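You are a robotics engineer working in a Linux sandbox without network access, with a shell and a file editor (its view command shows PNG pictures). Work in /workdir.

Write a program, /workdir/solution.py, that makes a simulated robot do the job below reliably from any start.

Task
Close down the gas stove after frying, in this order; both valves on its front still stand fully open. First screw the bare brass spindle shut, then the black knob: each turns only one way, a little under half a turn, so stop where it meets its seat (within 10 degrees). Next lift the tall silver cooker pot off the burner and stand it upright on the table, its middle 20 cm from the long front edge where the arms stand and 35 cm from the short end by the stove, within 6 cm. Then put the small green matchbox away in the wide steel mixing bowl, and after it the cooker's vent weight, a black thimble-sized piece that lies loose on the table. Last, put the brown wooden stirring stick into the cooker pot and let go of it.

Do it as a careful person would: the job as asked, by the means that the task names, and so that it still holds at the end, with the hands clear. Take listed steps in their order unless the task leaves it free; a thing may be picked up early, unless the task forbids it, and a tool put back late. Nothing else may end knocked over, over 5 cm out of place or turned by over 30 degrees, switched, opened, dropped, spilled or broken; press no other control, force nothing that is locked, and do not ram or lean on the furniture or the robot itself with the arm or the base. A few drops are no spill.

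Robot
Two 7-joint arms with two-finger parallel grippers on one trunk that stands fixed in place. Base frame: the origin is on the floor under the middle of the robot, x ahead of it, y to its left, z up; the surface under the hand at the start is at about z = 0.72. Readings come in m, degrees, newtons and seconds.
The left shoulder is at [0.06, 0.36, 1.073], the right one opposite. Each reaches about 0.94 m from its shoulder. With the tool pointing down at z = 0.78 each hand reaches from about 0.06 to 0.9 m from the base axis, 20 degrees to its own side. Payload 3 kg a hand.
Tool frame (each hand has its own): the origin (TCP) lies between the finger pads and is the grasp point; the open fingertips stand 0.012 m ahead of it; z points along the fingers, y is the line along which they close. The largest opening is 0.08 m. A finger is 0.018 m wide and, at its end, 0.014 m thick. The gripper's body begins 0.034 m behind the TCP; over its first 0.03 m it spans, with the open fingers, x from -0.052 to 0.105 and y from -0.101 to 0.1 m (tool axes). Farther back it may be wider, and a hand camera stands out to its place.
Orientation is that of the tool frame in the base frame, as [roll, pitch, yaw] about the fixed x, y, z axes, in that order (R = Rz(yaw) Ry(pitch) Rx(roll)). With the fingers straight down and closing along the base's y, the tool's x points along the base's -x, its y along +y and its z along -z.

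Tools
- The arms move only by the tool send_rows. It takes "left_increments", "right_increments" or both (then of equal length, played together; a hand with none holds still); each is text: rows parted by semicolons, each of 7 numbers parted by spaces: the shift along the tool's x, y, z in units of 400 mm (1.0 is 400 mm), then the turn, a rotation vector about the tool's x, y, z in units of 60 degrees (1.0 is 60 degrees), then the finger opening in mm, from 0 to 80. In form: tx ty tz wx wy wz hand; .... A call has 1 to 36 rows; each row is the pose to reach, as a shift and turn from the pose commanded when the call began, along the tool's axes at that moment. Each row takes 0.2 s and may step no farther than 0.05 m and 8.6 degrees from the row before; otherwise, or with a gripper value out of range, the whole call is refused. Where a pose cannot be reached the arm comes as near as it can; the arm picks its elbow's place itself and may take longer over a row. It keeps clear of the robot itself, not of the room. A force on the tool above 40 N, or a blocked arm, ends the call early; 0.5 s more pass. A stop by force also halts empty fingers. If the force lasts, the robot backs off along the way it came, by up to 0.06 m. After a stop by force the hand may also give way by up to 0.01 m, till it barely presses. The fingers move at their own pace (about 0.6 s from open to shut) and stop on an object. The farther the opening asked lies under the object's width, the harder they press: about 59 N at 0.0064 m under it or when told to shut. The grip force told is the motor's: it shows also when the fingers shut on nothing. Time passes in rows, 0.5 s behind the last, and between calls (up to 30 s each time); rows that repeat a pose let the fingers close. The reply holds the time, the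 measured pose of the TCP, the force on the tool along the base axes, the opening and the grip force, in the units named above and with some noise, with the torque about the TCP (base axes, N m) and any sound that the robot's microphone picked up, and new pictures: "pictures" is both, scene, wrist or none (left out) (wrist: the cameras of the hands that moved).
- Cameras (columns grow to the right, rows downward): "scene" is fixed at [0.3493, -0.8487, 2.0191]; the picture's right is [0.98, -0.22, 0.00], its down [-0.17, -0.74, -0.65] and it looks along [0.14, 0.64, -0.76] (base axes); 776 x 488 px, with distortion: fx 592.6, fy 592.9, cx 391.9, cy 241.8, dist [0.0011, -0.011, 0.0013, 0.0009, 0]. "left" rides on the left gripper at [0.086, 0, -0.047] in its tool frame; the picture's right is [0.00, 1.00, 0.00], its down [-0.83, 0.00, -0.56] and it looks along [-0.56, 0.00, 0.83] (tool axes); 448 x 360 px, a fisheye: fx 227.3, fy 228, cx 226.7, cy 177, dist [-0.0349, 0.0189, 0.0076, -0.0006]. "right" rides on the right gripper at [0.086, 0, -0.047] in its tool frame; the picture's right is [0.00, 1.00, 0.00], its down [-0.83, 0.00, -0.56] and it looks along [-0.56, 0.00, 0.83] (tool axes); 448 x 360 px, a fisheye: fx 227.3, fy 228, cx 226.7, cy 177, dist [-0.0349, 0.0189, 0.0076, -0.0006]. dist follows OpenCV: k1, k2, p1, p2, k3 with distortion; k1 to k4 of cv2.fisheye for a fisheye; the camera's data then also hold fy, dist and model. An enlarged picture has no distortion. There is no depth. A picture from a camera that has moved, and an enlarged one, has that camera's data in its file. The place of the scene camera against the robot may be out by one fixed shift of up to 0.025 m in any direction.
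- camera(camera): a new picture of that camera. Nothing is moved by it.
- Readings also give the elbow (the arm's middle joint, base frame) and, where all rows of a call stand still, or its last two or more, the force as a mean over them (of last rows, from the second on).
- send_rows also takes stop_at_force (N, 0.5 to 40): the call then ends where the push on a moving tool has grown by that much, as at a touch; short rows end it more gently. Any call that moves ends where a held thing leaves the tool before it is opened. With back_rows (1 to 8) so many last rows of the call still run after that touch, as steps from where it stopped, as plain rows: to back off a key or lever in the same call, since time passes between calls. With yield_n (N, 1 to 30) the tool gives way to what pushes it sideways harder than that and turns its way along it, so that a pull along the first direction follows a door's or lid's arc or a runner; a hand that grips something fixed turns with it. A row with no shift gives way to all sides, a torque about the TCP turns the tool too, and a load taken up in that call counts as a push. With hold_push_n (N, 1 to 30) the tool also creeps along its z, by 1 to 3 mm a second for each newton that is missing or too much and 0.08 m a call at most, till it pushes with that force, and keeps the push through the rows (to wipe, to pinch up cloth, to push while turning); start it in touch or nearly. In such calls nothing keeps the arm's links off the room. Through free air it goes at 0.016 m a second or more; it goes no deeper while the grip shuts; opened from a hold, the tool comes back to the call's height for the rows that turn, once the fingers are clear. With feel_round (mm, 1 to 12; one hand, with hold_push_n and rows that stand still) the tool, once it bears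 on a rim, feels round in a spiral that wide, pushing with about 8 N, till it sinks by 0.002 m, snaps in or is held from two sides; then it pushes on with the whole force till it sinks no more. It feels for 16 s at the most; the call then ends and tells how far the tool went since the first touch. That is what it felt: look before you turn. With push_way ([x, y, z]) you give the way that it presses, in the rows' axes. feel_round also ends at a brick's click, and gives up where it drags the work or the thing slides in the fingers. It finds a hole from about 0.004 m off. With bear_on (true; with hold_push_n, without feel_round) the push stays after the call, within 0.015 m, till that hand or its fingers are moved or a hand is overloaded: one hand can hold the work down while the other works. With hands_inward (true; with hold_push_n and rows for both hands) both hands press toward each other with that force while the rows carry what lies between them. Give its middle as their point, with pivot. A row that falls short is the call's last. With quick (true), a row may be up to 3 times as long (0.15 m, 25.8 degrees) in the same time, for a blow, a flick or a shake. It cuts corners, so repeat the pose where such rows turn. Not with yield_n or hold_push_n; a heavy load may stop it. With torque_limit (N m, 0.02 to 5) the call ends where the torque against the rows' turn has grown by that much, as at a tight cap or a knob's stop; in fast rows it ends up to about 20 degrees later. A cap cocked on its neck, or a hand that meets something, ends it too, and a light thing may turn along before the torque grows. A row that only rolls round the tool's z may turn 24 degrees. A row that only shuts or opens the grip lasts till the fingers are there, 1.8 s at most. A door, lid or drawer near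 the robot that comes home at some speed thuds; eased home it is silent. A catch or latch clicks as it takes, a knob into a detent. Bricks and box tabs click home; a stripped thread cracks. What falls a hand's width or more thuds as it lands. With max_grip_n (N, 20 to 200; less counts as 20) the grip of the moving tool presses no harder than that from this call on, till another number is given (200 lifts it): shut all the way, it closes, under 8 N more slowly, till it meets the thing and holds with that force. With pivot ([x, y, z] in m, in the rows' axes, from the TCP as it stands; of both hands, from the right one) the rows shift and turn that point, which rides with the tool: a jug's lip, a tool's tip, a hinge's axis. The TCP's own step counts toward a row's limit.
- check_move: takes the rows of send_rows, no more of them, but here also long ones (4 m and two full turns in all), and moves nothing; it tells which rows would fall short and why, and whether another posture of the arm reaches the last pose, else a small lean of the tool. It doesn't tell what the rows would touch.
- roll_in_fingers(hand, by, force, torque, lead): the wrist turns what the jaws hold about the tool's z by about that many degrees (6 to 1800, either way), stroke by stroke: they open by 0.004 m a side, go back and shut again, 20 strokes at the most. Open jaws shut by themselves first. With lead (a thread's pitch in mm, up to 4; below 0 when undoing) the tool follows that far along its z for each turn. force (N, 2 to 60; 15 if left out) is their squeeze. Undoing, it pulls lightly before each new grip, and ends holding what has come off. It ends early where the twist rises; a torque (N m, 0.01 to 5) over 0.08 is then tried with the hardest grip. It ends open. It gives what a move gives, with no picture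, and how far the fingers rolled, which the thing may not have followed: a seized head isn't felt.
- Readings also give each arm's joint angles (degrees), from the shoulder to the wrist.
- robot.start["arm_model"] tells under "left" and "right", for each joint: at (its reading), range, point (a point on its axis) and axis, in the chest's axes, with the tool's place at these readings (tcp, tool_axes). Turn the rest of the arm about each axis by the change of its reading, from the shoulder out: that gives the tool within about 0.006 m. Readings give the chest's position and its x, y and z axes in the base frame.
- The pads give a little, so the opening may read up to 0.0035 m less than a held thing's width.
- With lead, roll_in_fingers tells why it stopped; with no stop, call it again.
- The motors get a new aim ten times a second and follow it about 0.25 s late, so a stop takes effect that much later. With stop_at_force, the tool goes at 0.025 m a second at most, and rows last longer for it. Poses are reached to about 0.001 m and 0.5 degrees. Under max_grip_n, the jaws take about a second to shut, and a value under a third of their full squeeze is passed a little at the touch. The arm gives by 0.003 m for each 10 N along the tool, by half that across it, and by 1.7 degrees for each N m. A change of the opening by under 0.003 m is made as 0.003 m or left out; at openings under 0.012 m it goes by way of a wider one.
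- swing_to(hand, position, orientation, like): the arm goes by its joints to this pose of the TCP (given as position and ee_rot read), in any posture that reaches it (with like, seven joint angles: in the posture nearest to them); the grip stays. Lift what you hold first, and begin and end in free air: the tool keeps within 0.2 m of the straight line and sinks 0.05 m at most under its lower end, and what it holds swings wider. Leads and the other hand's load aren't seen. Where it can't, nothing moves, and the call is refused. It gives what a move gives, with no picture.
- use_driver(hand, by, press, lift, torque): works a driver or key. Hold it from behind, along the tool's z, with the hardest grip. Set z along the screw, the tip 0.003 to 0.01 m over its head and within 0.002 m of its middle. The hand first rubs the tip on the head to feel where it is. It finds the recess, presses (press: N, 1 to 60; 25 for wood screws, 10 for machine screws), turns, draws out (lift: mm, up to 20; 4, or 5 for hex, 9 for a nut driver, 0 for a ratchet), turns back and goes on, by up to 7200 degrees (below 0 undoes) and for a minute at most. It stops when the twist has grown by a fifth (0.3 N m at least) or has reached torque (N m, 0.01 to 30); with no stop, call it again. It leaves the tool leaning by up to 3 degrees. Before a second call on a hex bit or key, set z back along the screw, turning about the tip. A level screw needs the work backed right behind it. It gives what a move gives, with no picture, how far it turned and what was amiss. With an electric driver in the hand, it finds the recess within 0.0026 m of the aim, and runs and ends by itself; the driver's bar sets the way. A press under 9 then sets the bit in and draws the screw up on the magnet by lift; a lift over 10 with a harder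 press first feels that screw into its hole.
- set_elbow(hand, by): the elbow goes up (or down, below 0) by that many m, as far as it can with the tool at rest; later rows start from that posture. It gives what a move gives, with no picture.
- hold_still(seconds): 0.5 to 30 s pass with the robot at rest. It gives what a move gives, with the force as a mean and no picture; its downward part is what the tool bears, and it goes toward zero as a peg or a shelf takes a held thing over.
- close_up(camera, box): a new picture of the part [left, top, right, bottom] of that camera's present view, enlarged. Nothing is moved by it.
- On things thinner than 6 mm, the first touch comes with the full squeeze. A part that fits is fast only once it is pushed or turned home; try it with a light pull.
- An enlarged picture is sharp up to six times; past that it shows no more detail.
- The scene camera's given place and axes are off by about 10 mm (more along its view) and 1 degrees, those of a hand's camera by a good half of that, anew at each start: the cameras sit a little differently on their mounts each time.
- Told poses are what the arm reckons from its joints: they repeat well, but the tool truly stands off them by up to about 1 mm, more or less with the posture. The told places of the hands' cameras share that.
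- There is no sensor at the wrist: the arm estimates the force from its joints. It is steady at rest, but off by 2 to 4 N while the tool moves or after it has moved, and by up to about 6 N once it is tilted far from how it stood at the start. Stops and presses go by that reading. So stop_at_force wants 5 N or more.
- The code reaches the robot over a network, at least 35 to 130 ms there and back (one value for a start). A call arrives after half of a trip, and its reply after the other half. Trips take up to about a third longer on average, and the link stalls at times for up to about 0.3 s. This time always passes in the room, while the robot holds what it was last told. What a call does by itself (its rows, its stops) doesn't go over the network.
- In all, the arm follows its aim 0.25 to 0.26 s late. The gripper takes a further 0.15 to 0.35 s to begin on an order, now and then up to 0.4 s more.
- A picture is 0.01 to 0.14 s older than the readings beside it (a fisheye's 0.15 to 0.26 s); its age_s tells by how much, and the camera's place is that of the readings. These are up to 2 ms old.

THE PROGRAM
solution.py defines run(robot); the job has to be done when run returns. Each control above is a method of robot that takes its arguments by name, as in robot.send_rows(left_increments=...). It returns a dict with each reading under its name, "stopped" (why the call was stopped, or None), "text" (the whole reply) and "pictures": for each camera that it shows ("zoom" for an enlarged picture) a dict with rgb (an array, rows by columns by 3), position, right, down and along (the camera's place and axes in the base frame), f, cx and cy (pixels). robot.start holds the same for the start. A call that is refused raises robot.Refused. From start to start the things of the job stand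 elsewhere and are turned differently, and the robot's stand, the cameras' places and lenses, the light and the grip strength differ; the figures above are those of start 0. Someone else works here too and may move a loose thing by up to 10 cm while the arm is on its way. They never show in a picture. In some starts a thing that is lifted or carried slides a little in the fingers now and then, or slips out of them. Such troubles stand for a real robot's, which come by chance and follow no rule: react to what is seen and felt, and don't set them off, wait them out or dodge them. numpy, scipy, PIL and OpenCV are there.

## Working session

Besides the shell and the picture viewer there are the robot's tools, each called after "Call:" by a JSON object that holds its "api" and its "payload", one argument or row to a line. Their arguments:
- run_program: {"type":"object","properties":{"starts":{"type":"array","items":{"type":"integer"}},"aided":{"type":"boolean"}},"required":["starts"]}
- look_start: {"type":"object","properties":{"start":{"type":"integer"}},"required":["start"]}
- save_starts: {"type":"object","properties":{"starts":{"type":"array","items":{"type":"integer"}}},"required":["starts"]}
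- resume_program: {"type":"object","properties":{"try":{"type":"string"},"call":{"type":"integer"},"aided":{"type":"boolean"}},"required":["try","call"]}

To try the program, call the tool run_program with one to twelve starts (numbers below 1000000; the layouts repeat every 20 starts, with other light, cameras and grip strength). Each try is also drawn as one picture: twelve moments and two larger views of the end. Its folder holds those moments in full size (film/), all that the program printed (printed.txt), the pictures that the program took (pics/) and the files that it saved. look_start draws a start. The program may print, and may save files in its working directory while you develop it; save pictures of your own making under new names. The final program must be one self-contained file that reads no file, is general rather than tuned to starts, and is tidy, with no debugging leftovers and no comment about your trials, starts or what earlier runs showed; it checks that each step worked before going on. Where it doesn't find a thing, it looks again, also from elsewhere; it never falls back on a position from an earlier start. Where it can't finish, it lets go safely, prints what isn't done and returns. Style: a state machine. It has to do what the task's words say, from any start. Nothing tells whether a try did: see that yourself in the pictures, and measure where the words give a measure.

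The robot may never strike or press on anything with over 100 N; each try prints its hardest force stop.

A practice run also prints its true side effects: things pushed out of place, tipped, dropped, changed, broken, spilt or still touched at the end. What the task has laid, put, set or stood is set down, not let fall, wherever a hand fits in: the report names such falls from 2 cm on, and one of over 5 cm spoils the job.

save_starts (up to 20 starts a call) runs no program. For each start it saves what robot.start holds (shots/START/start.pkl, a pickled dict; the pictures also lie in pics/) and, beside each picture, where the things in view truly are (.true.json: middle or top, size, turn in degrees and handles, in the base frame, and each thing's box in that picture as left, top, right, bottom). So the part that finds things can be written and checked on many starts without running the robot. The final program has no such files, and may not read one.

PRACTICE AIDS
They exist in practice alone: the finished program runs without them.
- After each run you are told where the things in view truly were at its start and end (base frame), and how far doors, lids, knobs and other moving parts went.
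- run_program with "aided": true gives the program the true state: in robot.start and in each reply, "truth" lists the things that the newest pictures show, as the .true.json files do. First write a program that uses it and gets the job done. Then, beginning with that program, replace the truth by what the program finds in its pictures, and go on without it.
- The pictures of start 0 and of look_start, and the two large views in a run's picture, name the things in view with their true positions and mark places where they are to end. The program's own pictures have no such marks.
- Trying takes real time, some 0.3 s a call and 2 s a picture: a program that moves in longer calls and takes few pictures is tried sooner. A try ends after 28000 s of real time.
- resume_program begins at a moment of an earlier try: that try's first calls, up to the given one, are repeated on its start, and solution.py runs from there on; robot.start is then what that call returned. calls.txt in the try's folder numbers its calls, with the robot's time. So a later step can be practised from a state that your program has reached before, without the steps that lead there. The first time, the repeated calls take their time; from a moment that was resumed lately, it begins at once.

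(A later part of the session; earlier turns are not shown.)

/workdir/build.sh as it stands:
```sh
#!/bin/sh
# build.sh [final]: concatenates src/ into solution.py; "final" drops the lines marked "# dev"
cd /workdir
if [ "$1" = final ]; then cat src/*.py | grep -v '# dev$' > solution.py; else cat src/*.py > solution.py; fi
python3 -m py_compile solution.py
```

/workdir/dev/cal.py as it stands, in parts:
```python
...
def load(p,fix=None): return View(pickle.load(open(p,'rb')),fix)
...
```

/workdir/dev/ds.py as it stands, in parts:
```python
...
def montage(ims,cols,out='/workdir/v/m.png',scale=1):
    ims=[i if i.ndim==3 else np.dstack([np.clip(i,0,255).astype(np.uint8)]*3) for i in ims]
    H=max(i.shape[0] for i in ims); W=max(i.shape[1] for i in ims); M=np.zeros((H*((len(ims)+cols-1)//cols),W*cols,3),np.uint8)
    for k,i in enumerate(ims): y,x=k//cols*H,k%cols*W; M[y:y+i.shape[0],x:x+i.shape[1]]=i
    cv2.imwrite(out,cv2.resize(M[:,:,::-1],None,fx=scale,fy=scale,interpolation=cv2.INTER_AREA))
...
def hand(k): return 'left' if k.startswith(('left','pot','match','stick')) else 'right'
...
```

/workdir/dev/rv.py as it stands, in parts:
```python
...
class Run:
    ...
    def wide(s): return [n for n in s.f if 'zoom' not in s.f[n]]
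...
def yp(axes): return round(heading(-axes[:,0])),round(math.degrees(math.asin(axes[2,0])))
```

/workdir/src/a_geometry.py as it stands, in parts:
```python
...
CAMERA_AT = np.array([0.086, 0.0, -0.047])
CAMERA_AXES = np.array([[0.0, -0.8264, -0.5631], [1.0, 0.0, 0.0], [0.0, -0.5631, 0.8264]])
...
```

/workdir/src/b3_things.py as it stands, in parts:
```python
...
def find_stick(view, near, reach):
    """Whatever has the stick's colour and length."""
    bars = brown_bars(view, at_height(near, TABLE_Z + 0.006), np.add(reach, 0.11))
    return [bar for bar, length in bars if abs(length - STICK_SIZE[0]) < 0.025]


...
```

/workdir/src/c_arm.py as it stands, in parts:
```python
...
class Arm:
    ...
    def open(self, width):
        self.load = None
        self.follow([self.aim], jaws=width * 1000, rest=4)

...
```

Call:
{"api": "run_program", "payload": {
  "starts": [351,352,353,354,355,356,357,358,359,360,363,368]
}}

```text
start 351: the program ran to its end; ended at 560 s after 358 calls; force stops 3, the hardest at 45 N; side effects: none; picture: runs/065_start351/film.png
truly, at the start (base frame, m): brass gas spindle middle [0.711, 0.272, 0.795], turned to 160.0 degrees (shut 0.0, open 160.0); black gas knob middle [0.711, -0.092, 0.795], turned to 160.0 degrees (shut 0.0, open 160.0); pressure cooker pot middle [0.883, 0.253, 0.913], turned -90.0 degrees; cooking table top [0.585, -0.316, 0.72], turned -90.0 degrees; matchbox middle [0.622, 0.228, 0.727], turned -42.0 degrees; steel mixing bowl middle [0.337, -0.162, 0.751], turned -178.0 degrees; cooker vent weight middle [0.296, -0.315, 0.729], turned 159.0 degrees; wooden stirring stick middle [0.374, 0.159, 0.724], turned -102.0 degrees; power key middle [0.744, -0.147, 0.898], slid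 to -0.0 (shut 0.0, open 0.002); plus key middle [0.753, -0.107, 0.9], slid to -0.0 (shut 0.0, open 0.002); blue jar lid middle [0.648, -0.189, 0.838], turned -90.0 degrees; egg middle [0.874, -0.102, 0.927], turned 169.0 degrees; minus key middle [0.759, -0.017, 0.9], slid to -0.0 (shut 0.0, open 0.002); egg middle [0.88, -0.048, 0.927], turned 22.0 degrees; egg middle [0.925, -0.106, 0.927], turned -178.0 degrees; turmeric jar middle [0.648, -0.189, 0.781], turned -90.0 degrees
truly, at the end (base frame, m): black gas knob middle [0.711, -0.092, 0.795], turned to 0.0 degrees (shut 0.0, open 160.0); pressure cooker pot middle [0.425, 0.071, 0.788], turned -91.0 degrees; cooking table top [0.585, -0.316, 0.72], turned -90.0 degrees; matchbox middle [0.347, -0.155, 0.731], turned -151.0 degrees; steel mixing bowl middle [0.337, -0.162, 0.751], turned -178.0 degrees; cooker vent weight middle [0.306, -0.177, 0.733], turned 156.0 degrees; wooden stirring stick middle [0.423, 0.069, 0.77], turned -89.0 degrees
truly, parts that move: brass gas spindle turns from 0 (shut) to 160 (open) degrees: 160 at the start, 0 to 160 on the way, 0 at the end; black gas knob turns from 0 (shut) to 160 (open) degrees: 160 at the start, -0 to 160 on the way, 0 at the end; power key slides from 0 (shut) to 2 (open) mm: -0 at the start, -0 to -0 on the way, -0 at the end; plus key slides from 0 (shut) to 2 (open) mm: -0 at the start, -0 to -0 on the way, -0 at the end; minus key slides from 0 (shut) to 2 (open) mm: -0 at the start, -0 to -0 on the way, -0 at the end; matchbox tray slides from 0 (shut) to 36 (open) mm: 0 at the start, 0 to 0 on the way, 0 at the end

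start 352: the program ran to its end; ended at 623 s after 397 calls; force stops 0; side effects: none; picture: runs/065_start352/film.png
truly, at the start (base frame, m): brass gas spindle middle [0.661, 0.322, 0.795], turned to 160.0 degrees (shut 0.0, open 160.0); black gas knob middle [0.661, -0.042, 0.795], turned to 160.0 degrees (shut 0.0, open 160.0); pressure cooker pot middle [0.833, 0.303, 0.913], turned -90.0 degrees; cooking table top [0.535, -0.266, 0.72], turned -90.0 degrees; matchbox middle [0.572, 0.278, 0.727], turned -42.0 degrees; steel mixing bowl middle [0.358, -0.136, 0.751], turned -15.0 degrees; cooker vent weight middle [0.473, -0.098, 0.729], turned -93.0 degrees; wooden stirring stick middle [0.377, 0.267, 0.724], turned -62.0 degrees; blue jar lid middle [0.598, -0.139, 0.838], turned -90.0 degrees; minus key middle [0.709, 0.033, 0.9], slid to -0.0 (shut 0.0, open 0.002); egg middle [0.824, -0.052, 0.927], turned 169.0 degrees; egg middle [0.83, 0.002, 0.927], turned 22.0 degrees; turmeric jar middle [0.598, -0.139, 0.781], turned -90.0 degrees
truly, at the end (base frame, m): black gas knob middle [0.661, -0.042, 0.795], turned to 0.0 degrees (shut 0.0, open 160.0); pressure cooker pot middle [0.374, 0.123, 0.788], turned -90.0 degrees; cooking table top [0.535, -0.266, 0.72], turned -90.0 degrees; matchbox middle [0.364, -0.125, 0.731], turned -120.0 degrees; steel mixing bowl middle [0.358, -0.136, 0.751], turned -15.0 degrees; cooker vent weight middle [0.347, -0.155, 0.733], turned -40.0 degrees; wooden stirring stick middle [0.477, -0.47, 0.724], turned -91.0 degrees
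truly, parts that move: brass gas spindle turns from 0 (shut) to 160 (open) degrees: 160 at the start, -0 to 160 on the way, 0 at the end; black gas knob turns from 0 (shut) to 160 (open) degrees: 160 at the start, -0 to 160 on the way, 0 at the end; minus key slides from 0 (shut) to 2 (open) mm: -0 at the start, -0 to -0 on the way, -0 at the end; power key slides from 0 (shut) to 2 (open) mm: -0 at the start, -0 to -0 on the way, -0 at the end; plus key slides from 0 (shut) to 2 (open) mm: -0 at the start, -0 to -0 on the way, -0 at the end; matchbox tray slides from 0 (shut) to 36 (open) mm: 0 at the start, 0 to 0 on the way, 0 at the end
stick: the fingers do not get down to the stick
stick: the fingers do not get down to the stick
stick: the fingers do not get down to the stick
stick: the fingers do not get down to the stick
stick: the fingers do not get down to the stick
stick: the fingers do not get down to the stick
stick: the fingers do not get down to the stick
stick: the fingers do not get down to the stick
not done: put the stick in the pot

start 353: the program ran to its end; ended at 506 s after 290 calls; force stops 0; side effects: none; picture: runs/065_start353/film.png
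truly, at the start (base frame, m): brass gas spindle middle [0.711, 0.322, 0.795], turned to 160.0 degrees (shut 0.0, open 160.0); black gas knob middle [0.711, -0.042, 0.795], turned to 160.0 degrees (shut 0.0, open 160.0); pressure cooker pot middle [0.883, 0.303, 0.913], turned -90.0 degrees; cooking table top [0.585, -0.266, 0.72], turned -90.0 degrees; matchbox middle [0.622, 0.278, 0.727], turned -42.0 degrees; steel mixing bowl middle [0.384, -0.082, 0.751], turned 6.0 degrees; cooker vent weight middle [0.307, -0.284, 0.729], turned -48.0 degrees; wooden stirring stick middle [0.346, 0.259, 0.724], turned -91.0 degrees; power key middle [0.744, -0.097, 0.898], slid to -0.0 (shut 0.0, open 0.002); blue jar lid middle [0.648, -0.139, 0.838], turned -90.0 degrees; plus key middle [0.753, -0.057, 0.9], slid to -0.0 (shut 0.0, open 0.002); minus key middle [0.759, 0.033, 0.9], slid to -0.0 (shut 0.0, open 0.002)
truly, at the end (base frame, m): brass gas spindle middle [0.711, 0.322, 0.795], turned to 0.0 degrees (shut 0.0, open 160.0); black gas knob middle [0.711, -0.042, 0.795], turned to 0.0 degrees (shut 0.0, open 160.0); pressure cooker pot middle [0.425, 0.123, 0.788], turned -93.0 degrees; cooking table top [0.585, -0.266, 0.72], turned -90.0 degrees; matchbox middle [0.39, -0.087, 0.731], turned -59.0 degrees; steel mixing bowl middle [0.384, -0.082, 0.751], turned 6.0 degrees; cooker vent weight middle [0.359, -0.094, 0.733], turned -78.0 degrees; wooden stirring stick middle [0.422, 0.122, 0.767], turned -91.0 degrees
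truly, parts that move: brass gas spindle turns from 0 (shut) to 160 (open) degrees: 160 at the start, -0 to 160 on the way, 0 at the end; black gas knob turns from 0 (shut) to 160 (open) degrees: 160 at the start, -0 to 160 on the way, 0 at the end; power key slides from 0 (shut) to 2 (open) mm: -0 at the start, -0 to -0 on the way, -0 at the end; plus key slides from 0 (shut) to 2 (open) mm: -0 at the start, -0 to -0 on the way, -0 at the end; minus key slides from 0 (shut) to 2 (open) mm: -0 at the start, -0 to -0 on the way, -0 at the end; matchbox tray slides from 0 (shut) to 36 (open) mm: 0 at the start, 0 to 0 on the way, 0 at the end
make_room: the fingers do not get down to the stick

start 354: the program ran to its end; ended at 486 s after 270 calls; force stops 0; side effects: wooden stirring stick was let fall 2 cm into its place; picture: runs/065_start354/film.png
truly, at the start (base frame, m): black gas knob middle [0.711, -0.042, 0.795], turned to 160.0 degrees (shut 0.0, open 160.0); pressure cooker pot middle [0.883, 0.303, 0.913], turned -90.0 degrees; cooking table top [0.585, -0.266, 0.72], turned -90.0 degrees; matchbox middle [0.622, 0.278, 0.727], turned -42.0 degrees; steel mixing bowl middle [0.314, -0.119, 0.751], turned -10.0 degrees; cooker vent weight middle [0.504, -0.349, 0.729], turned -6.0 degrees; wooden stirring stick middle [0.334, 0.303, 0.724], turned -154.0 degrees
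truly, at the end (base frame, m): brass gas spindle middle [0.711, 0.321, 0.795], turned to 0.0 degrees (shut 0.0, open 160.0); black gas knob middle [0.711, -0.043, 0.795], turned to 0.0 degrees (shut 0.0, open 160.0); pressure cooker pot middle [0.428, 0.125, 0.788], turned -91.0 degrees; cooking table top [0.585, -0.266, 0.72], turned -90.0 degrees; matchbox middle [0.315, -0.105, 0.731], turned -119.0 degrees; steel mixing bowl middle [0.314, -0.119, 0.751], turned -10.0 degrees; cooker vent weight middle [0.348, -0.136, 0.733], turned 152.0 degrees; wooden stirring stick middle [0.426, 0.125, 0.767], turned -72.0 degrees
truly, parts that move: black gas knob turns from 0 (shut) to 160 (open) degrees: 160 at the start, -0 to 160 on the way, 0 at the end; brass gas spindle turns from 0 (shut) to 160 (open) degrees: 160 at the start, -0 to 160 on the way, 0 at the end; power key slides from 0 (shut) to 2 (open) mm: -0 at the start, -0 to -0 on the way, -0 at the end; plus key slides from 0 (shut) to 2 (open) mm: -0 at the start, -0 to -0 on the way, -0 at the end; minus key slides from 0 (shut) to 2 (open) mm: -0 at the start, -0 to -0 on the way, -0 at the end; matchbox tray slides from 0 (shut) to 36 (open) mm: 0 at the start, 0 to 0 on the way, 0 at the end

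start 355: the program ran to its end; ended at 513 s after 294 calls; force stops 0; side effects: none; picture: runs/065_start355/film.png
truly, at the start (base frame, m): brass gas spindle middle [0.711, 0.272, 0.795], turned to 160.0 degrees (shut 0.0, open 160.0); black gas knob middle [0.711, -0.092, 0.795], turned to 160.0 degrees (shut 0.0, open 160.0); pressure cooker pot middle [0.883, 0.253, 0.913], turned -90.0 degrees; cooking table top [0.585, -0.316, 0.72], turned -90.0 degrees; matchbox middle [0.622, 0.228, 0.727], turned -42.0 degrees; steel mixing bowl middle [0.358, -0.168, 0.751], turned -151.0 degrees; cooker vent weight middle [0.408, -0.397, 0.729], turned -101.0 degrees; wooden stirring stick middle [0.428, 0.198, 0.724], turned -66.0 degrees; power key middle [0.744, -0.147, 0.898], slid to -0.0 (shut 0.0, open 0.002); blue jar lid middle [0.648, -0.189, 0.838], turned -90.0 degrees; plus key middle [0.753, -0.107, 0.9], slid to -0.0 (shut 0.0, open 0.002)
truly, at the end (base frame, m): brass gas spindle middle [0.711, 0.271, 0.795], turned to 0.0 degrees (shut 0.0, open 160.0); black gas knob middle [0.711, -0.093, 0.795], turned to 0.0 degrees (shut 0.0, open 160.0); pressure cooker pot middle [0.428, 0.072, 0.788], turned -90.0 degrees; cooking table top [0.585, -0.316, 0.72], turned -90.0 degrees; matchbox middle [0.364, -0.159, 0.731], turned -135.0 degrees; steel mixing bowl middle [0.358, -0.168, 0.751], turned -151.0 degrees; cooker vent weight middle [0.378, -0.188, 0.733], turned -26.0 degrees; wooden stirring stick middle [0.423, 0.071, 0.768], turned -74.0 degrees
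truly, parts that move: brass gas spindle turns from 0 (shut) to 160 (open) degrees: 160 at the start, -0 to 160 on the way, 0 at the end; black gas knob turns from 0 (shut) to 160 (open) degrees: 160 at the start, -0 to 160 on the way, 0 at the end; power key slides from 0 (shut) to 2 (open) mm: -0 at the start, -0 to -0 on the way, -0 at the end; plus key slides from 0 (shut) to 2 (open) mm: -0 at the start, -0 to -0 on the way, -0 at the end; minus key slides from 0 (shut) to 2 (open) mm: -0 at the start, -0 to -0 on the way, -0 at the end; matchbox tray slides from 0 (shut) to 36 (open) mm: 0 at the start, 0 to 0 on the way, 0 at the end
stick: the fingers have not closed on the stick where they should

start 356: the program ran to its end; ended at 482 s after 277 calls; force stops 0; side effects: wooden stirring stick was let fall 2 cm into its place; picture: runs/065_start356/film.png
truly, at the start (base frame, m): brass gas spindle middle [0.661, 0.222, 0.795], turned to 160.0 degrees (shut 0.0, open 160.0); black gas knob middle [0.661, -0.142, 0.795], turned to 160.0 degrees (shut 0.0, open 160.0); pressure cooker pot middle [0.833, 0.203, 0.913], turned -90.0 degrees; cooking table top [0.535, -0.366, 0.72], turned -90.0 degrees; matchbox middle [0.572, 0.178, 0.727], turned -42.0 degrees; steel mixing bowl middle [0.361, -0.202, 0.751], turned -116.0 degrees; cooker vent weight middle [0.44, -0.511, 0.729], turned 106.0 degrees; wooden stirring stick middle [0.377, 0.125, 0.724], turned -111.0 degrees; power key middle [0.694, -0.197, 0.898], slid to -0.0 (shut 0.0, open 0.002); plus key middle [0.703, -0.157, 0.9], slid to -0.0 (shut 0.0, open 0.002); egg middle [0.823, -0.152, 0.927], turned 169.0 degrees; minus key middle [0.709, -0.067, 0.9], slid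 to -0.0 (shut 0.0, open 0.002); egg middle [0.83, -0.098, 0.927], turned 22.0 degrees; blue jar lid middle [0.598, -0.239, 0.838], turned -90.0 degrees; egg middle [0.875, -0.156, 0.927], turned -178.0 degrees
truly, at the end (base frame, m): brass gas spindle middle [0.661, 0.222, 0.795], turned to 0.0 degrees (shut 0.0, open 160.0); black gas knob middle [0.661, -0.142, 0.795], turned to 0.0 degrees (shut 0.0, open 160.0); pressure cooker pot middle [0.376, 0.027, 0.788], turned -90.0 degrees; cooking table top [0.535, -0.366, 0.72], turned -90.0 degrees; matchbox middle [0.356, -0.205, 0.731], turned -121.0 degrees; steel mixing bowl middle [0.361, -0.202, 0.751], turned -116.0 degrees; cooker vent weight middle [0.378, -0.177, 0.733], turned -179.0 degrees; wooden stirring stick middle [0.379, 0.028, 0.768], turned -75.0 degrees
truly, parts that move: brass gas spindle turns from 0 (shut) to 160 (open) degrees: 160 at the start, -0 to 160 on the way, 0 at the end; black gas knob turns from 0 (shut) to 160 (open) degrees: 160 at the start, -0 to 160 on the way, 0 at the end; power key slides from 0 (shut) to 2 (open) mm: -0 at the start, -0 to -0 on the way, -0 at the end; plus key slides from 0 (shut) to 2 (open) mm: -0 at the start, -0 to -0 on the way, -0 at the end; minus key slides from 0 (shut) to 2 (open) mm: -0 at the start, -0 to -0 on the way, -0 at the end; matchbox tray slides from 0 (shut) to 36 (open) mm: 0 at the start, 0 to 0 on the way, 0 at the end

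start 357: the program ran to its end; ended at 514 s after 295 calls; force stops 0; side effects: none; picture: runs/065_start357/film.png
truly, at the start (base frame, m): black gas knob middle [0.711, -0.042, 0.795], turned to 160.0 degrees (shut 0.0, open 160.0); pressure cooker pot middle [0.883, 0.303, 0.913], turned -90.0 degrees; cooking table top [0.585, -0.266, 0.72], turned -90.0 degrees; matchbox middle [0.622, 0.278, 0.727], turned -42.0 degrees; steel mixing bowl middle [0.43, -0.11, 0.751], turned -90.0 degrees; cooker vent weight middle [0.441, -0.215, 0.729], turned 46.0 degrees; wooden stirring stick middle [0.369, 0.226, 0.724], turned 148.0 degrees; power key middle [0.744, -0.097, 0.898], slid to -0.0 (shut 0.0, open 0.002); plus key middle [0.753, -0.057, 0.9], slid to -0.0 (shut 0.0, open 0.002); minus key middle [0.759, 0.033, 0.9], slid to -0.0 (shut 0.0, open 0.002); blue jar lid middle [0.648, -0.139, 0.838], turned -90.0 degrees; egg middle [0.874, -0.052, 0.927], turned 169.0 degrees
truly, at the end (base frame, m): black gas knob middle [0.711, -0.042, 0.795], turned to 0.0 degrees (shut 0.0, open 160.0); pressure cooker pot middle [0.429, 0.123, 0.788], turned -90.0 degrees; cooking table top [0.585, -0.266, 0.72], turned -90.0 degrees; matchbox middle [0.428, -0.124, 0.731], turned -103.0 degrees; steel mixing bowl middle [0.43, -0.11, 0.751], turned -90.0 degrees; cooker vent weight middle [0.435, -0.087, 0.733], turned 30.0 degrees; wooden stirring stick middle [0.428, 0.122, 0.768], turned 91.0 degrees
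truly, parts that move: black gas knob turns from 0 (shut) to 160 (open) degrees: 160 at the start, -0 to 160 on the way, 0 at the end; power key slides from 0 (shut) to 2 (open) mm: -0 at the start, -0 to -0 on the way, -0 at the end; plus key slides from 0 (shut) to 2 (open) mm: -0 at the start, -0 to -0 on the way, -0 at the end; minus key slides from 0 (shut) to 2 (open) mm: -0 at the start, -0 to -0 on the way, -0 at the end; brass gas spindle turns from 0 (shut) to 160 (open) degrees: 160 at the start, -0 to 160 on the way, 0 at the end; matchbox tray slides from 0 (shut) to 36 (open) mm: 0 at the start, 0 to 0 on the way, 0 at the end

start 358: the program ran to its end; ended at 499 s after 292 calls; force stops 0; side effects: none; picture: runs/065_start358/film.png
truly, at the start (base frame, m): brass gas spindle middle [0.661, 0.272, 0.795], turned to 160.0 degrees (shut 0.0, open 160.0); black gas knob middle [0.661, -0.092, 0.795], turned to 160.0 degrees (shut 0.0, open 160.0); pressure cooker pot middle [0.833, 0.253, 0.913], turned -90.0 degrees; cooking table top [0.535, -0.316, 0.72], turned -90.0 degrees; matchbox middle [0.572, 0.228, 0.727], turned -42.0 degrees; steel mixing bowl middle [0.28, -0.371, 0.751], turned 90.0 degrees; cooker vent weight middle [0.469, -0.473, 0.729], turned 102.0 degrees; wooden stirring stick middle [0.452, 0.157, 0.724], turned -94.0 degrees; power key middle [0.694, -0.147, 0.898], slid to -0.0 (shut 0.0, open 0.002); plus key middle [0.703, -0.107, 0.9], slid to -0.0 (shut 0.0, open 0.002); blue jar lid middle [0.598, -0.189, 0.838], turned -90.0 degrees; minus key middle [0.709, -0.017, 0.9], slid to -0.0 (shut 0.0, open 0.002); spent match middle [0.706, 0.221, 0.826], turned 47.0 degrees; spent match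 middle [0.719, 0.198, 0.826], turned 42.0 degrees; egg middle [0.823, -0.102, 0.927], turned 169.0 degrees; spent match middle [0.733, 0.262, 0.826], turned 16.0 degrees
truly, at the end (base frame, m): brass gas spindle middle [0.661, 0.272, 0.795], turned to 0.0 degrees (shut 0.0, open 160.0); black gas knob middle [0.661, -0.092, 0.795], turned to 0.0 degrees (shut 0.0, open 160.0); pressure cooker pot middle [0.375, 0.068, 0.788], turned -93.0 degrees; cooking table top [0.535, -0.316, 0.72], turned -90.0 degrees; matchbox middle [0.279, -0.358, 0.731], turned -109.0 degrees; steel mixing bowl middle [0.28, -0.371, 0.751], turned 90.0 degrees; cooker vent weight middle [0.313, -0.381, 0.733], turned 71.0 degrees; wooden stirring stick middle [0.372, 0.066, 0.77], turned -90.0 degrees
truly, parts that move: brass gas spindle turns from 0 (shut) to 160 (open) degrees: 160 at the start, 0 to 160 on the way, 0 at the end; black gas knob turns from 0 (shut) to 160 (open) degrees: 160 at the start, -0 to 160 on the way, 0 at the end; power key slides from 0 (shut) to 2 (open) mm: -0 at the start, -0 to -0 on the way, -0 at the end; plus key slides from 0 (shut) to 2 (open) mm: -0 at the start, -0 to -0 on the way, -0 at the end; minus key slides from 0 (shut) to 2 (open) mm: -0 at the start, -0 to -0 on the way, -0 at the end; matchbox tray slides from 0 (shut) to 36 (open) mm: 0 at the start, 0 to 0 on the way, 0 at the end

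start 359: the program ran to its end; ended at 438 s after 256 calls; force stops 0; side effects: wooden stirring stick was let fall 2 cm into its place; picture: runs/065_start359/film.png
truly, at the start (base frame, m): black gas knob middle [0.711, -0.092, 0.795], turned to 160.0 degrees (shut 0.0, open 160.0); pressure cooker pot middle [0.883, 0.253, 0.913], turned -90.0 degrees; cooking table top [0.585, -0.316, 0.72], turned -90.0 degrees; matchbox middle [0.622, 0.228, 0.727], turned -42.0 degrees; steel mixing bowl middle [0.364, -0.157, 0.751], turned -170.0 degrees; cooker vent weight middle [0.437, -0.466, 0.729], turned 128.0 degrees; wooden stirring stick middle [0.463, 0.253, 0.724], turned -34.0 degrees; power key middle [0.744, -0.147, 0.898], slid to -0.0 (shut 0.0, open 0.002); plus key middle [0.753, -0.107, 0.9], slid to -0.0 (shut 0.0, open 0.002); blue jar lid middle [0.648, -0.189, 0.838], turned -90.0 degrees; minus key middle [0.759, -0.017, 0.9], slid to -0.0 (shut 0.0, open 0.002); egg middle [0.873, -0.102, 0.927], turned 169.0 degrees; egg middle [0.88, -0.048, 0.927], turned 22.0 degrees; egg middle [0.925, -0.106, 0.927], turned -178.0 degrees
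truly, at the end (base frame, m): brass gas spindle middle [0.711, 0.272, 0.795], turned to 0.0 degrees (shut 0.0, open 160.0); black gas knob middle [0.711, -0.092, 0.795], turned to 0.0 degrees (shut 0.0, open 160.0); pressure cooker pot middle [0.429, 0.072, 0.788], turned -92.0 degrees; cooking table top [0.585, -0.316, 0.72], turned -90.0 degrees; matchbox middle [0.36, -0.146, 0.731], turned -75.0 degrees; steel mixing bowl middle [0.364, -0.157, 0.751], turned -170.0 degrees; cooker vent weight middle [0.371, -0.183, 0.733], turned 128.0 degrees; wooden stirring stick middle [0.427, 0.072, 0.768], turned -73.0 degrees
truly, parts that move: black gas knob turns from 0 (shut) to 160 (open) degrees: 160 at the start, -0 to 160 on the way, 0 at the end; power key slides from 0 (shut) to 2 (open) mm: -0 at the start, -0 to -0 on the way, -0 at the end; plus key slides from 0 (shut) to 2 (open) mm: -0 at the start, -0 to -0 on the way, -0 at the end; minus key slides from 0 (shut) to 2 (open) mm: -0 at the start, -0 to -0 on the way, -0 at the end; brass gas spindle turns from 0 (shut) to 160 (open) degrees: 160 at the start, -0 to 160 on the way, 0 at the end; matchbox tray slides from 0 (shut) to 36 (open) mm: 0 at the start, 0 to 0 on the way, 0 at the end

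start 360: the program ran to its end; ended at 547 s after 299 calls; force stops 0; side effects: none; picture: runs/065_start360/film.png
truly, at the start (base frame, m): black gas knob middle [0.661, -0.092, 0.795], turned to 160.0 degrees (shut 0.0, open 160.0); pressure cooker pot middle [0.833, 0.253, 0.913], turned -90.0 degrees; cooking table top [0.535, -0.316, 0.72], turned -90.0 degrees; matchbox middle [0.572, 0.228, 0.727], turned -42.0 degrees; steel mixing bowl middle [0.272, -0.136, 0.751], turned 73.0 degrees; cooker vent weight middle [0.279, -0.287, 0.729], turned 100.0 degrees; wooden stirring stick middle [0.303, 0.286, 0.724], turned 175.0 degrees
truly, at the end (base frame, m): pressure cooker pot middle [0.373, 0.071, 0.788], turned -91.0 degrees; cooking table top [0.535, -0.316, 0.72], turned -90.0 degrees; matchbox middle [0.27, -0.121, 0.731], turned -73.0 degrees; steel mixing bowl middle [0.272, -0.136, 0.751], turned 73.0 degrees; cooker vent weight middle [0.277, -0.162, 0.733], turned -95.0 degrees; wooden stirring stick middle [0.374, 0.071, 0.766], turned 92.0 degrees
truly, parts that move: black gas knob turns from 0 (shut) to 160 (open) degrees: 160 at the start, -0 to 160 on the way, 0 at the end; brass gas spindle turns from 0 (shut) to 160 (open) degrees: 160 at the start, -0 to 160 on the way, 0 at the end; power key slides from 0 (shut) to 2 (open) mm: -0 at the start, -0 to -0 on the way, -0 at the end; plus key slides from 0 (shut) to 2 (open) mm: -0 at the start, -0 to -0 on the way, -0 at the end; minus key slides from 0 (shut) to 2 (open) mm: -0 at the start, -0 to -0 on the way, -0 at the end; matchbox tray slides from 0 (shut) to 36 (open) mm: 0 at the start, 0 to 0 on the way, 0 at the end
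make_room: the fingers have not closed on the stick where they should

start 363: the program ran to its end; ended at 562 s after 331 calls; force stops 0; side effects: none; picture: runs/065_start363/film.png
truly, at the start (base frame, m): brass gas spindle middle [0.661, 0.272, 0.795], turned to 160.0 degrees (shut 0.0, open 160.0); black gas knob middle [0.661, -0.092, 0.795], turned to 160.0 degrees (shut 0.0, open 160.0); pressure cooker pot middle [0.833, 0.253, 0.913], turned -90.0 degrees; cooking table top [0.535, -0.316, 0.72], turned -90.0 degrees; matchbox middle [0.572, 0.228, 0.727], turned -42.0 degrees; steel mixing bowl middle [0.342, -0.322, 0.751], turned -109.0 degrees; cooker vent weight middle [0.477, -0.345, 0.729], turned -28.0 degrees; wooden stirring stick middle [0.388, 0.252, 0.724], turned 8.0 degrees; power key middle [0.694, -0.147, 0.898], slid to -0.0 (shut 0.0, open 0.002); plus key middle [0.703, -0.107, 0.9], slid to -0.0 (shut 0.0, open 0.002); minus key middle [0.709, -0.017, 0.9], slid to -0.0 (shut 0.0, open 0.002)
truly, at the end (base frame, m): brass gas spindle middle [0.661, 0.272, 0.795], turned to 0.0 degrees (shut 0.0, open 160.0); black gas knob middle [0.661, -0.092, 0.795], turned to 0.0 degrees (shut 0.0, open 160.0); pressure cooker pot middle [0.378, 0.071, 0.788], turned -91.0 degrees; cooking table top [0.535, -0.316, 0.72], turned -90.0 degrees; matchbox middle [0.342, -0.306, 0.731], turned -106.0 degrees; steel mixing bowl middle [0.342, -0.322, 0.751], turned -109.0 degrees; cooker vent weight middle [0.368, -0.325, 0.733], turned -26.0 degrees; wooden stirring stick middle [0.376, 0.069, 0.768], turned -87.0 degrees
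truly, parts that move: brass gas spindle turns from 0 (shut) to 160 (open) degrees: 160 at the start, -0 to 160 on the way, 0 at the end; black gas knob turns from 0 (shut) to 160 (open) degrees: 160 at the start, -0 to 160 on the way, 0 at the end; power key slides from 0 (shut) to 2 (open) mm: -0 at the start, -0 to -0 on the way, -0 at the end; plus key slides from 0 (shut) to 2 (open) mm: -0 at the start, -0 to -0 on the way, -0 at the end; minus key slides from 0 (shut) to 2 (open) mm: -0 at the start, -0 to -0 on the way, -0 at the end; matchbox tray slides from 0 (shut) to 36 (open) mm: 0 at the start, 0 to 0 on the way, 0 at the end

start 368: the program ran to its end; ended at 459 s after 290 calls; force stops 0; side effects: none; picture: runs/065_start368/film.png
truly, at the start (base frame, m): brass gas spindle middle [0.761, 0.372, 0.795], turned to 160.0 degrees (shut 0.0, open 160.0); black gas knob middle [0.761, 0.008, 0.795], turned to 160.0 degrees (shut 0.0, open 160.0); pressure cooker pot middle [0.933, 0.353, 0.913], turned -90.0 degrees; cooking table top [0.635, -0.216, 0.72], turned -90.0 degrees; matchbox middle [0.672, 0.328, 0.727], turned -42.0 degrees; steel mixing bowl middle [0.349, -0.121, 0.751], turned -8.0 degrees; cooker vent weight middle [0.288, -0.287, 0.729], turned -108.0 degrees; wooden stirring stick middle [0.523, 0.441, 0.724], turned 19.0 degrees; blue jar lid middle [0.698, -0.089, 0.838], turned -90.0 degrees
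truly, at the end (base frame, m): brass gas spindle middle [0.761, 0.372, 0.795], turned to 0.0 degrees (shut 0.0, open 160.0); black gas knob middle [0.761, 0.008, 0.795], turned to 0.0 degrees (shut 0.0, open 160.0); pressure cooker pot middle [0.472, 0.169, 0.788], turned -92.0 degrees; cooking table top [0.635, -0.216, 0.72], turned -90.0 degrees; matchbox middle [0.351, -0.108, 0.731], turned -121.0 degrees; steel mixing bowl middle [0.349, -0.121, 0.751], turned -8.0 degrees; cooker vent weight middle [0.333, -0.145, 0.733], turned -78.0 degrees; wooden stirring stick middle [0.469, 0.167, 0.77], turned -64.0 degrees
truly, parts that move: brass gas spindle turns from 0 (shut) to 160 (open) degrees: 160 at the start, -0 to 160 on the way, 0 at the end; black gas knob turns from 0 (shut) to 160 (open) degrees: 160 at the start, -0 to 160 on the way, 0 at the end; power key slides from 0 (shut) to 2 (open) mm: -0 at the start, -0 to -0 on the way, -0 at the end; plus key slides from 0 (shut) to 2 (open) mm: -0 at the start, -0 to -0 on the way, -0 at the end; minus key slides from 0 (shut) to 2 (open) mm: -0 at the start, -0 to -0 on the way, -0 at the end; matchbox tray slides from 0 (shut) to 36 (open) mm: 0 at the start, 0 to 0 on the way, 0 at the end
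```

View /workdir/runs/065_start352/film.png

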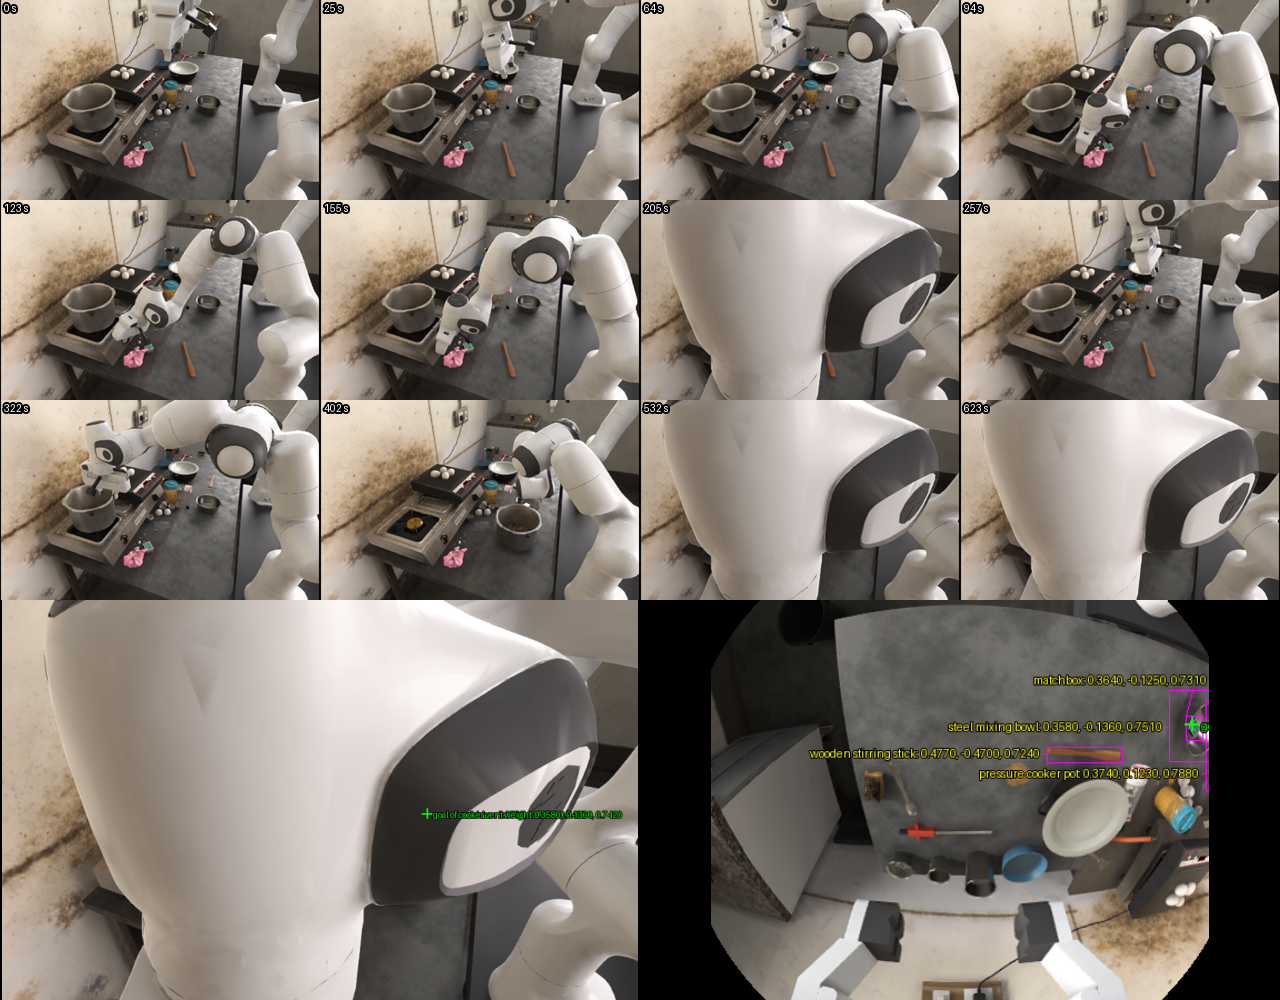

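```bash
cd /workdir; ls runs/065_start352 runs/065_start352/pics | tail -30; tail -130 runs/065_start352/calls.txt | cut -c1-170
```

```text
366_right.json
366_right.png
370_right.json
370_right.png
376_right.json
376_right.png
379_right.json
379_right.png
388_right.json
388_right.png
391_right.json
391_right.png
398_right.json
398_right.png
401_right.json
401_right.png
404_right.json
404_right.png
410_right.json
410_right.png
413_right.json
413_right.png
430_right.json
430_right.png
433_right.json
433_right.png
436_right.json
436_right.png
439_right.json
439_right.png
268 474.1 s send_rows
269 477.5 s send_rows
270 477.6 s camera
271 479.1 s send_rows
272 483.8 s send_rows
273 483.9 s camera
274 484.1 s check_move
275 485.5 s send_rows
276 486.6 s send_rows
277 486.7 s camera
278 486.9 s check_move
279 488.3 s send_rows
280 488.4 s camera
281 490.1 s send_rows
282 494.8 s send_rows
283 494.9 s camera
284 496.8 s send_rows
285 499.4 s send_rows
286 499.6 s check_move
287 499.7 s check_move
288 499.8 s check_move
289 499.8 s check_move
290 499.9 s check_move
291 500.0 s check_move
292 500.1 s check_move
293 500.1 s check_move
294 500.2 s check_move
295 500.3 s check_move
296 500.4 s check_move
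297 501.4 s send_rows
298 502.5 s send_rows
299 502.6 s camera
300 504.1 s send_rows
301 508.9 s send_rows
302 508.9 s camera
303 511.1 s send_rows
304 513.6 s send_rows
305 513.8 s check_move
306 513.9 s check_move
307 514.0 s check_move
308 514.0 s check_move
309 514.1 s check_move
310 514.2 s check_move
311 514.3 s check_move
312 514.4 s check_move
313 514.4 s check_move
314 518.8 s send_rows
315 518.9 s check_move
316 519.0 s check_move
317 523.1 s send_rows
318 523.2 s camera
319 523.4 s check_move
320 524.9 s send_rows
321 525.0 s camera
322 525.2 s check_move
323 526.0 s send_rows
324 526.0 s camera
325 527.5 s send_rows
326 532.3 s send_rows
327 532.4 s camera
328 533.8 s send_rows
329 536.4 s send_rows
330 536.6 s check_move
331 537.6 s send_rows
332 538.7 s send_rows
333 538.8 s camera
334 540.2 s send_rows
335 545.0 s send_rows
336 545.1 s camera
337 546.4 s send_rows
338 548.8 s send_rows
339 549.0 s check_move
340 549.0 s check_move
341 549.1 s check_move
342 549.2 s check_move
343 550.2 s send_rows
344 551.3 s send_rows
345 551.4 s camera
346 552.8 s send_rows
347 557.6 s send_rows
348 557.7 s camera
349 559.1 s send_rows
350 561.7 s send_rows
351 561.9 s check_move
352 563.4 s send_rows
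353 570.5 s send_rows
354 570.6 s camera
355 570.8 s check_move
356 571.6 s send_rows
357 571.7 s camera
358 573.1 s send_rows
359 577.9 s send_rows
360 578.0 s camera
361 580.0 s send_rows
362 582.6 s send_rows
363 582.8 s check_move
364 583.8 s send_rows
365 584.9 s send_rows
366 585.0 s camera
367 586.5 s send_rows
368 591.3 s send_rows
369 591.3 s camera
370 593.4 s send_rows
371 596.0 s send_rows
372 596.1 s check_move
373 596.2 s check_move
374 596.3 s check_move
375 596.4 s check_move
376 596.4 s check_move
377 596.5 s check_move
378 596.6 s check_move
379 596.7 s check_move
380 596.8 s check_move
381 601.1 s send_rows
382 601.2 s check_move
383 601.3 s check_move
384 605.6 s send_rows
385 605.6 s camera
386 605.9 s check_move
387 607.2 s send_rows
388 607.3 s camera
389 607.6 s check_move
390 608.3 s send_rows
391 608.4 s camera
392 610.0 s send_rows
393 614.8 s send_rows
394 614.9 s camera
395 616.4 s send_rows
396 619.0 s send_rows
397 623.3 s send_rows
```

```bash
cd /workdir && cat > /tmp/a.py <<'E'
exec(open('/workdir/dev/rv.py').read())
R=Run('065_start352'); w=R.wide(); print(w)
sel=[n for n in w if n>150]
ims=[]
for n in sel:
    v=R[n]
    st=find_stick(v,np.array([0.42,-0.45,0.72]),0.2)
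    j=json.load(open(R.f[n][:-4]+'.json'))
    ax=np.stack([j['right'],j['down'],j['along']],1)@CAMERA_AXES.T
    tcp=np.array(j['position'])-ax@CAMERA_AT
    print(n,R.hand[n],np.round(tcp,3),yp(ax),[(np.round(s.centre[:2],3),round(s.heading)) for s in st])
E
python3 /tmp/a.py
```

```text
[4, 9, 14, 17, 21, 23, 25, 30, 34, 39, 43, 47, 52, 56, 60, 69, 78, 86, 95, 103, 112, 120, 126, 129, 147, 151, 169, 172, 175, 180, 184, 188, 197, 206, 209, 231, 235, 238, 243, 247, 251, 259, 264, 269, 275, 279, 285, 289, 295, 299, 306, 311, 314, 318, 321, 324, 340, 344, 360, 363, 366, 370, 376, 379, 388, 391, 398, 401, 404, 410, 413, 430, 433, 436, 439]
151 right [0.616 0.006 0.912] (0, -20) []
169 right [ 0.603 -0.093  0.912] (0, -20) []
172 right [0.602 0.027 0.911] (0, -20) []
175 right [ 0.404 -0.284  1.127] (0, 20) []
180 left [0.401 0.185 1.126] (0, 20) []
184 right [0.378 0.264 0.949] (118, 0) []
188 right [0.415 0.193 0.794] (117, 0) []
197 right [0.415 0.193 0.773] (117, 0) []
206 right [ 0.385 -0.576  0.935] (90, 0) [(array([ 0.385, -0.496]), 90)]
209 left [0.733 0.321 1.171] (0, 0) []
231 left [0.289 0.124 1.046] (0, 0) []
235 left [0.576 0.274 0.873] (-42, -21) []
238 left [0.574 0.276 0.793] (-42, -21) []
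243 left [0.573 0.276 0.773] (-42, -21) []
247 left [ 0.345 -0.169  0.913] (-105, 0) []
251 left [ 0.346 -0.154  0.913] (-120, 0) []
259 left [ 0.366 -0.193  0.893] (-102, 15) []
264 right [ 0.469 -0.102  0.876] (0, 21) []
269 right [ 0.47  -0.099  0.795] (0, 21) []
275 right [ 0.47  -0.099  0.876] (0, 21) []
279 right [ 0.47  -0.099  0.796] (0, 21) []
285 right [ 0.47  -0.099  0.876] (0, 21) []
289 right [ 0.471 -0.099  0.796] (0, 21) []
295 right [ 0.471 -0.099  0.776] (0, 21) []
299 right [ 0.373 -0.107  0.914] (60, 0) []
306 right [ 0.345 -0.058  0.894] (84, 15) []
311 right [ 0.385 -0.497  0.949] (90, 0) [(array([ 0.386, -0.495]), 90)]
314 right [ 0.386 -0.575  0.793] (90, 0) []
318 right [ 0.386 -0.496  0.949] (90, 0) [(array([ 0.476, -0.473]), 89)]
321 right [ 0.476 -0.474  0.948] (89, 0) [(array([ 0.476, -0.474]), 88)]
324 right [ 0.473 -0.554  0.794] (88, 0) []
340 right [ 0.476 -0.474  0.949] (88, 0) [(array([ 0.477, -0.473]), 89)]
344 right [ 0.474 -0.552  0.794] (89, 0) []
360 right [ 0.48  -0.38   0.948] (-91, -21) [(array([ 0.476, -0.462]), 89)]
363 right [ 0.476 -0.462  0.948] (-91, 0) [(array([ 0.475, -0.466]), 89)]
366 right [ 0.476 -0.465  0.948] (-91, 0) [(array([ 0.475, -0.466]), 89)]
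370 right [ 0.476 -0.386  0.793] (-91, 0) []
376 right [ 0.475 -0.467  0.948] (-91, 0) [(array([ 0.475, -0.467]), 89)]
379 right [ 0.477 -0.388  0.793] (-91, 0) []
388 right [ 0.474 -0.468  0.949] (-91, 0) [(array([ 0.475, -0.467]), 89)]
391 right [ 0.476 -0.388  0.793] (-91, 0) []
398 right [ 0.475 -0.468  0.949] (89, 0) [(array([ 0.477, -0.473]), 89)]
401 right [ 0.477 -0.475  0.949] (88, 0) [(array([ 0.477, -0.474]), 89)]
404 right [ 0.474 -0.554  0.794] (88, 0) []
410 right [ 0.478 -0.474  0.949] (89, 0) [(array([ 0.478, -0.473]), 89)]
413 right [ 0.476 -0.552  0.794] (89, 0) []
430 right [ 0.48  -0.38   0.949] (-91, -21) [(array([ 0.476, -0.461]), 89)]
433 right [ 0.476 -0.461  0.948] (-91, 0) [(array([ 0.475, -0.467]), 89)]
436 right [ 0.476 -0.466  0.949] (-91, 0) [(array([ 0.476, -0.467]), 89)]
439 right [ 0.477 -0.386  0.794] (-91, 0) []
```

```bash
cd /workdir && cat > /tmp/a.py <<'E'
exec(open('/workdir/dev/rv.py').read())
R=Run('065_start352')
montage([R[n].rgb for n in (311,318,324,363,370,439)],3)
E
python3 /tmp/a.py
```

```text
(no output)
```

View /workdir/v/m.png

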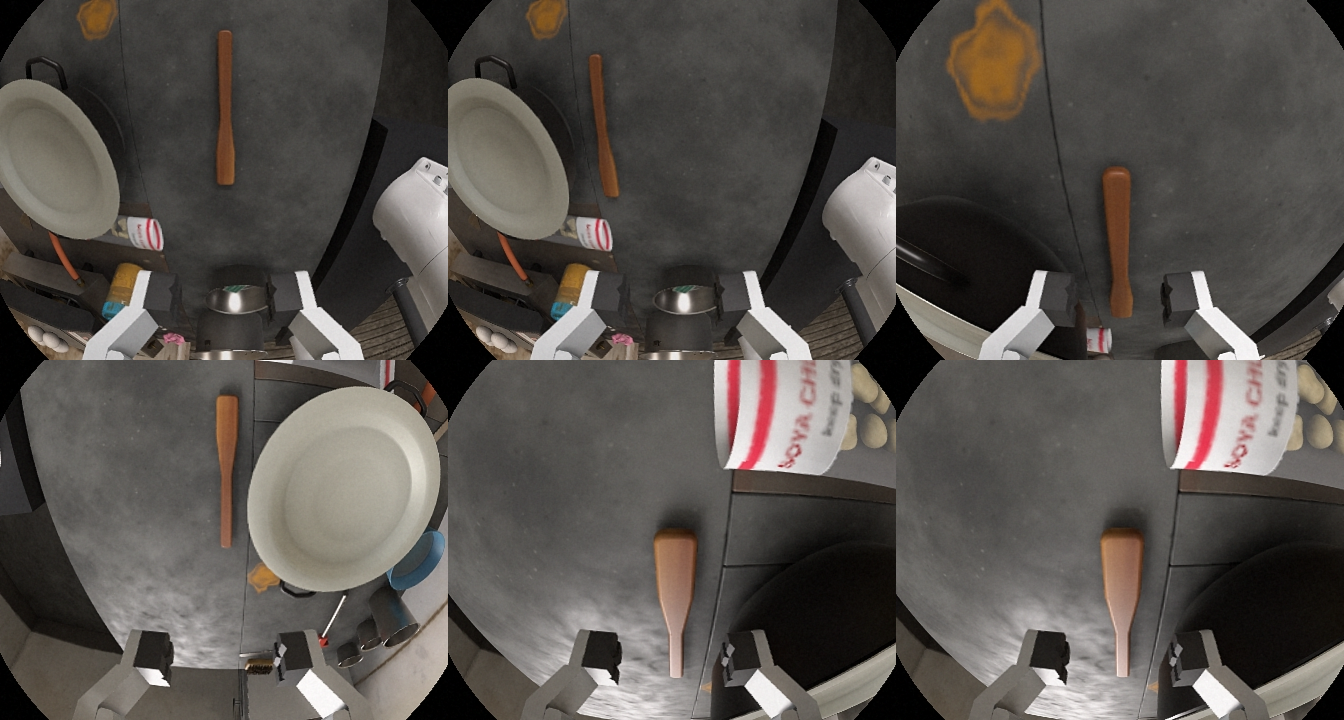

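```bash
cd /workdir && cat dev/hook.py; cat dev/ed.py; cp -r src /tmp/src_065; sed -n 255,277p runs/065_start352/calls.txt | tr '\n' ';'
```

```text
# usage: hook.py RUN 'python lines using job'
import sys,subprocess
exec(open('/workdir/dev/rv.py').read())
R=Run(sys.argv[1]); d=pickle.load(open(R.d+'/kitchen.pkl','rb'))
subprocess.run(['/workdir/build.sh'])
body='\n'.join('    '+l for l in sys.argv[2].split('\n'))
open('/workdir/solution.py','a').write(f'''

def run(robot):
    job = Job(robot)
    job.left.mount = np.array({R.mount['left'].tolist()}); job.right.mount = np.array({R.mount['right'].tolist()})
    K = job.kitchen; K.corner = np.array({d['corner'].tolist()}); K.stove_front = {float(d['stove_front'])}
    K.valves = {{k: np.array(v) for k, v in { {k:v.tolist() for k,v in d['valves'].items()} }.items()}}
{body}
''')
def sub(p,a,b,n=1):
    p='/workdir/src/'+[f for f in __import__('os').listdir('/workdir/src') if f.startswith(p)][0]
    s=open(p).read(); assert a in s,(p,a); open(p,'w').write(s.replace(a,b) if n==0 else s.replace(a,b,n))
def between(p,a,b,new):
    p='/workdir/src/'+[f for f in __import__('os').listdir('/workdir/src') if f.startswith(p)][0]
    s=open(p).read(); i=s.index(a); j=s.index(b,i+1) if b else len(s); open(p,'w').write(s[:i]+new+s[j:])
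255 454.0 s camera;256 454.3 s check_move;257 458.7 s send_rows;258 459.5 s send_rows;259 459.6 s camera;260 461.2 s send_rows;261 462.2 s send_rows;262 465.9 s send_rows;263 467.7 s send_rows;264 469.7 s send_rows;265 472.5 s send_rows;266 472.6 s camera;267 472.8 s check_move;268 474.1 s send_rows;269 477.5 s send_rows;270 477.6 s camera;271 479.1 s send_rows;272 483.8 s send_rows;273 483.9 s camera;274 484.1 s check_move;275 485.5 s send_rows;276 486.6 s send_rows;277 486.7 s camera;
```

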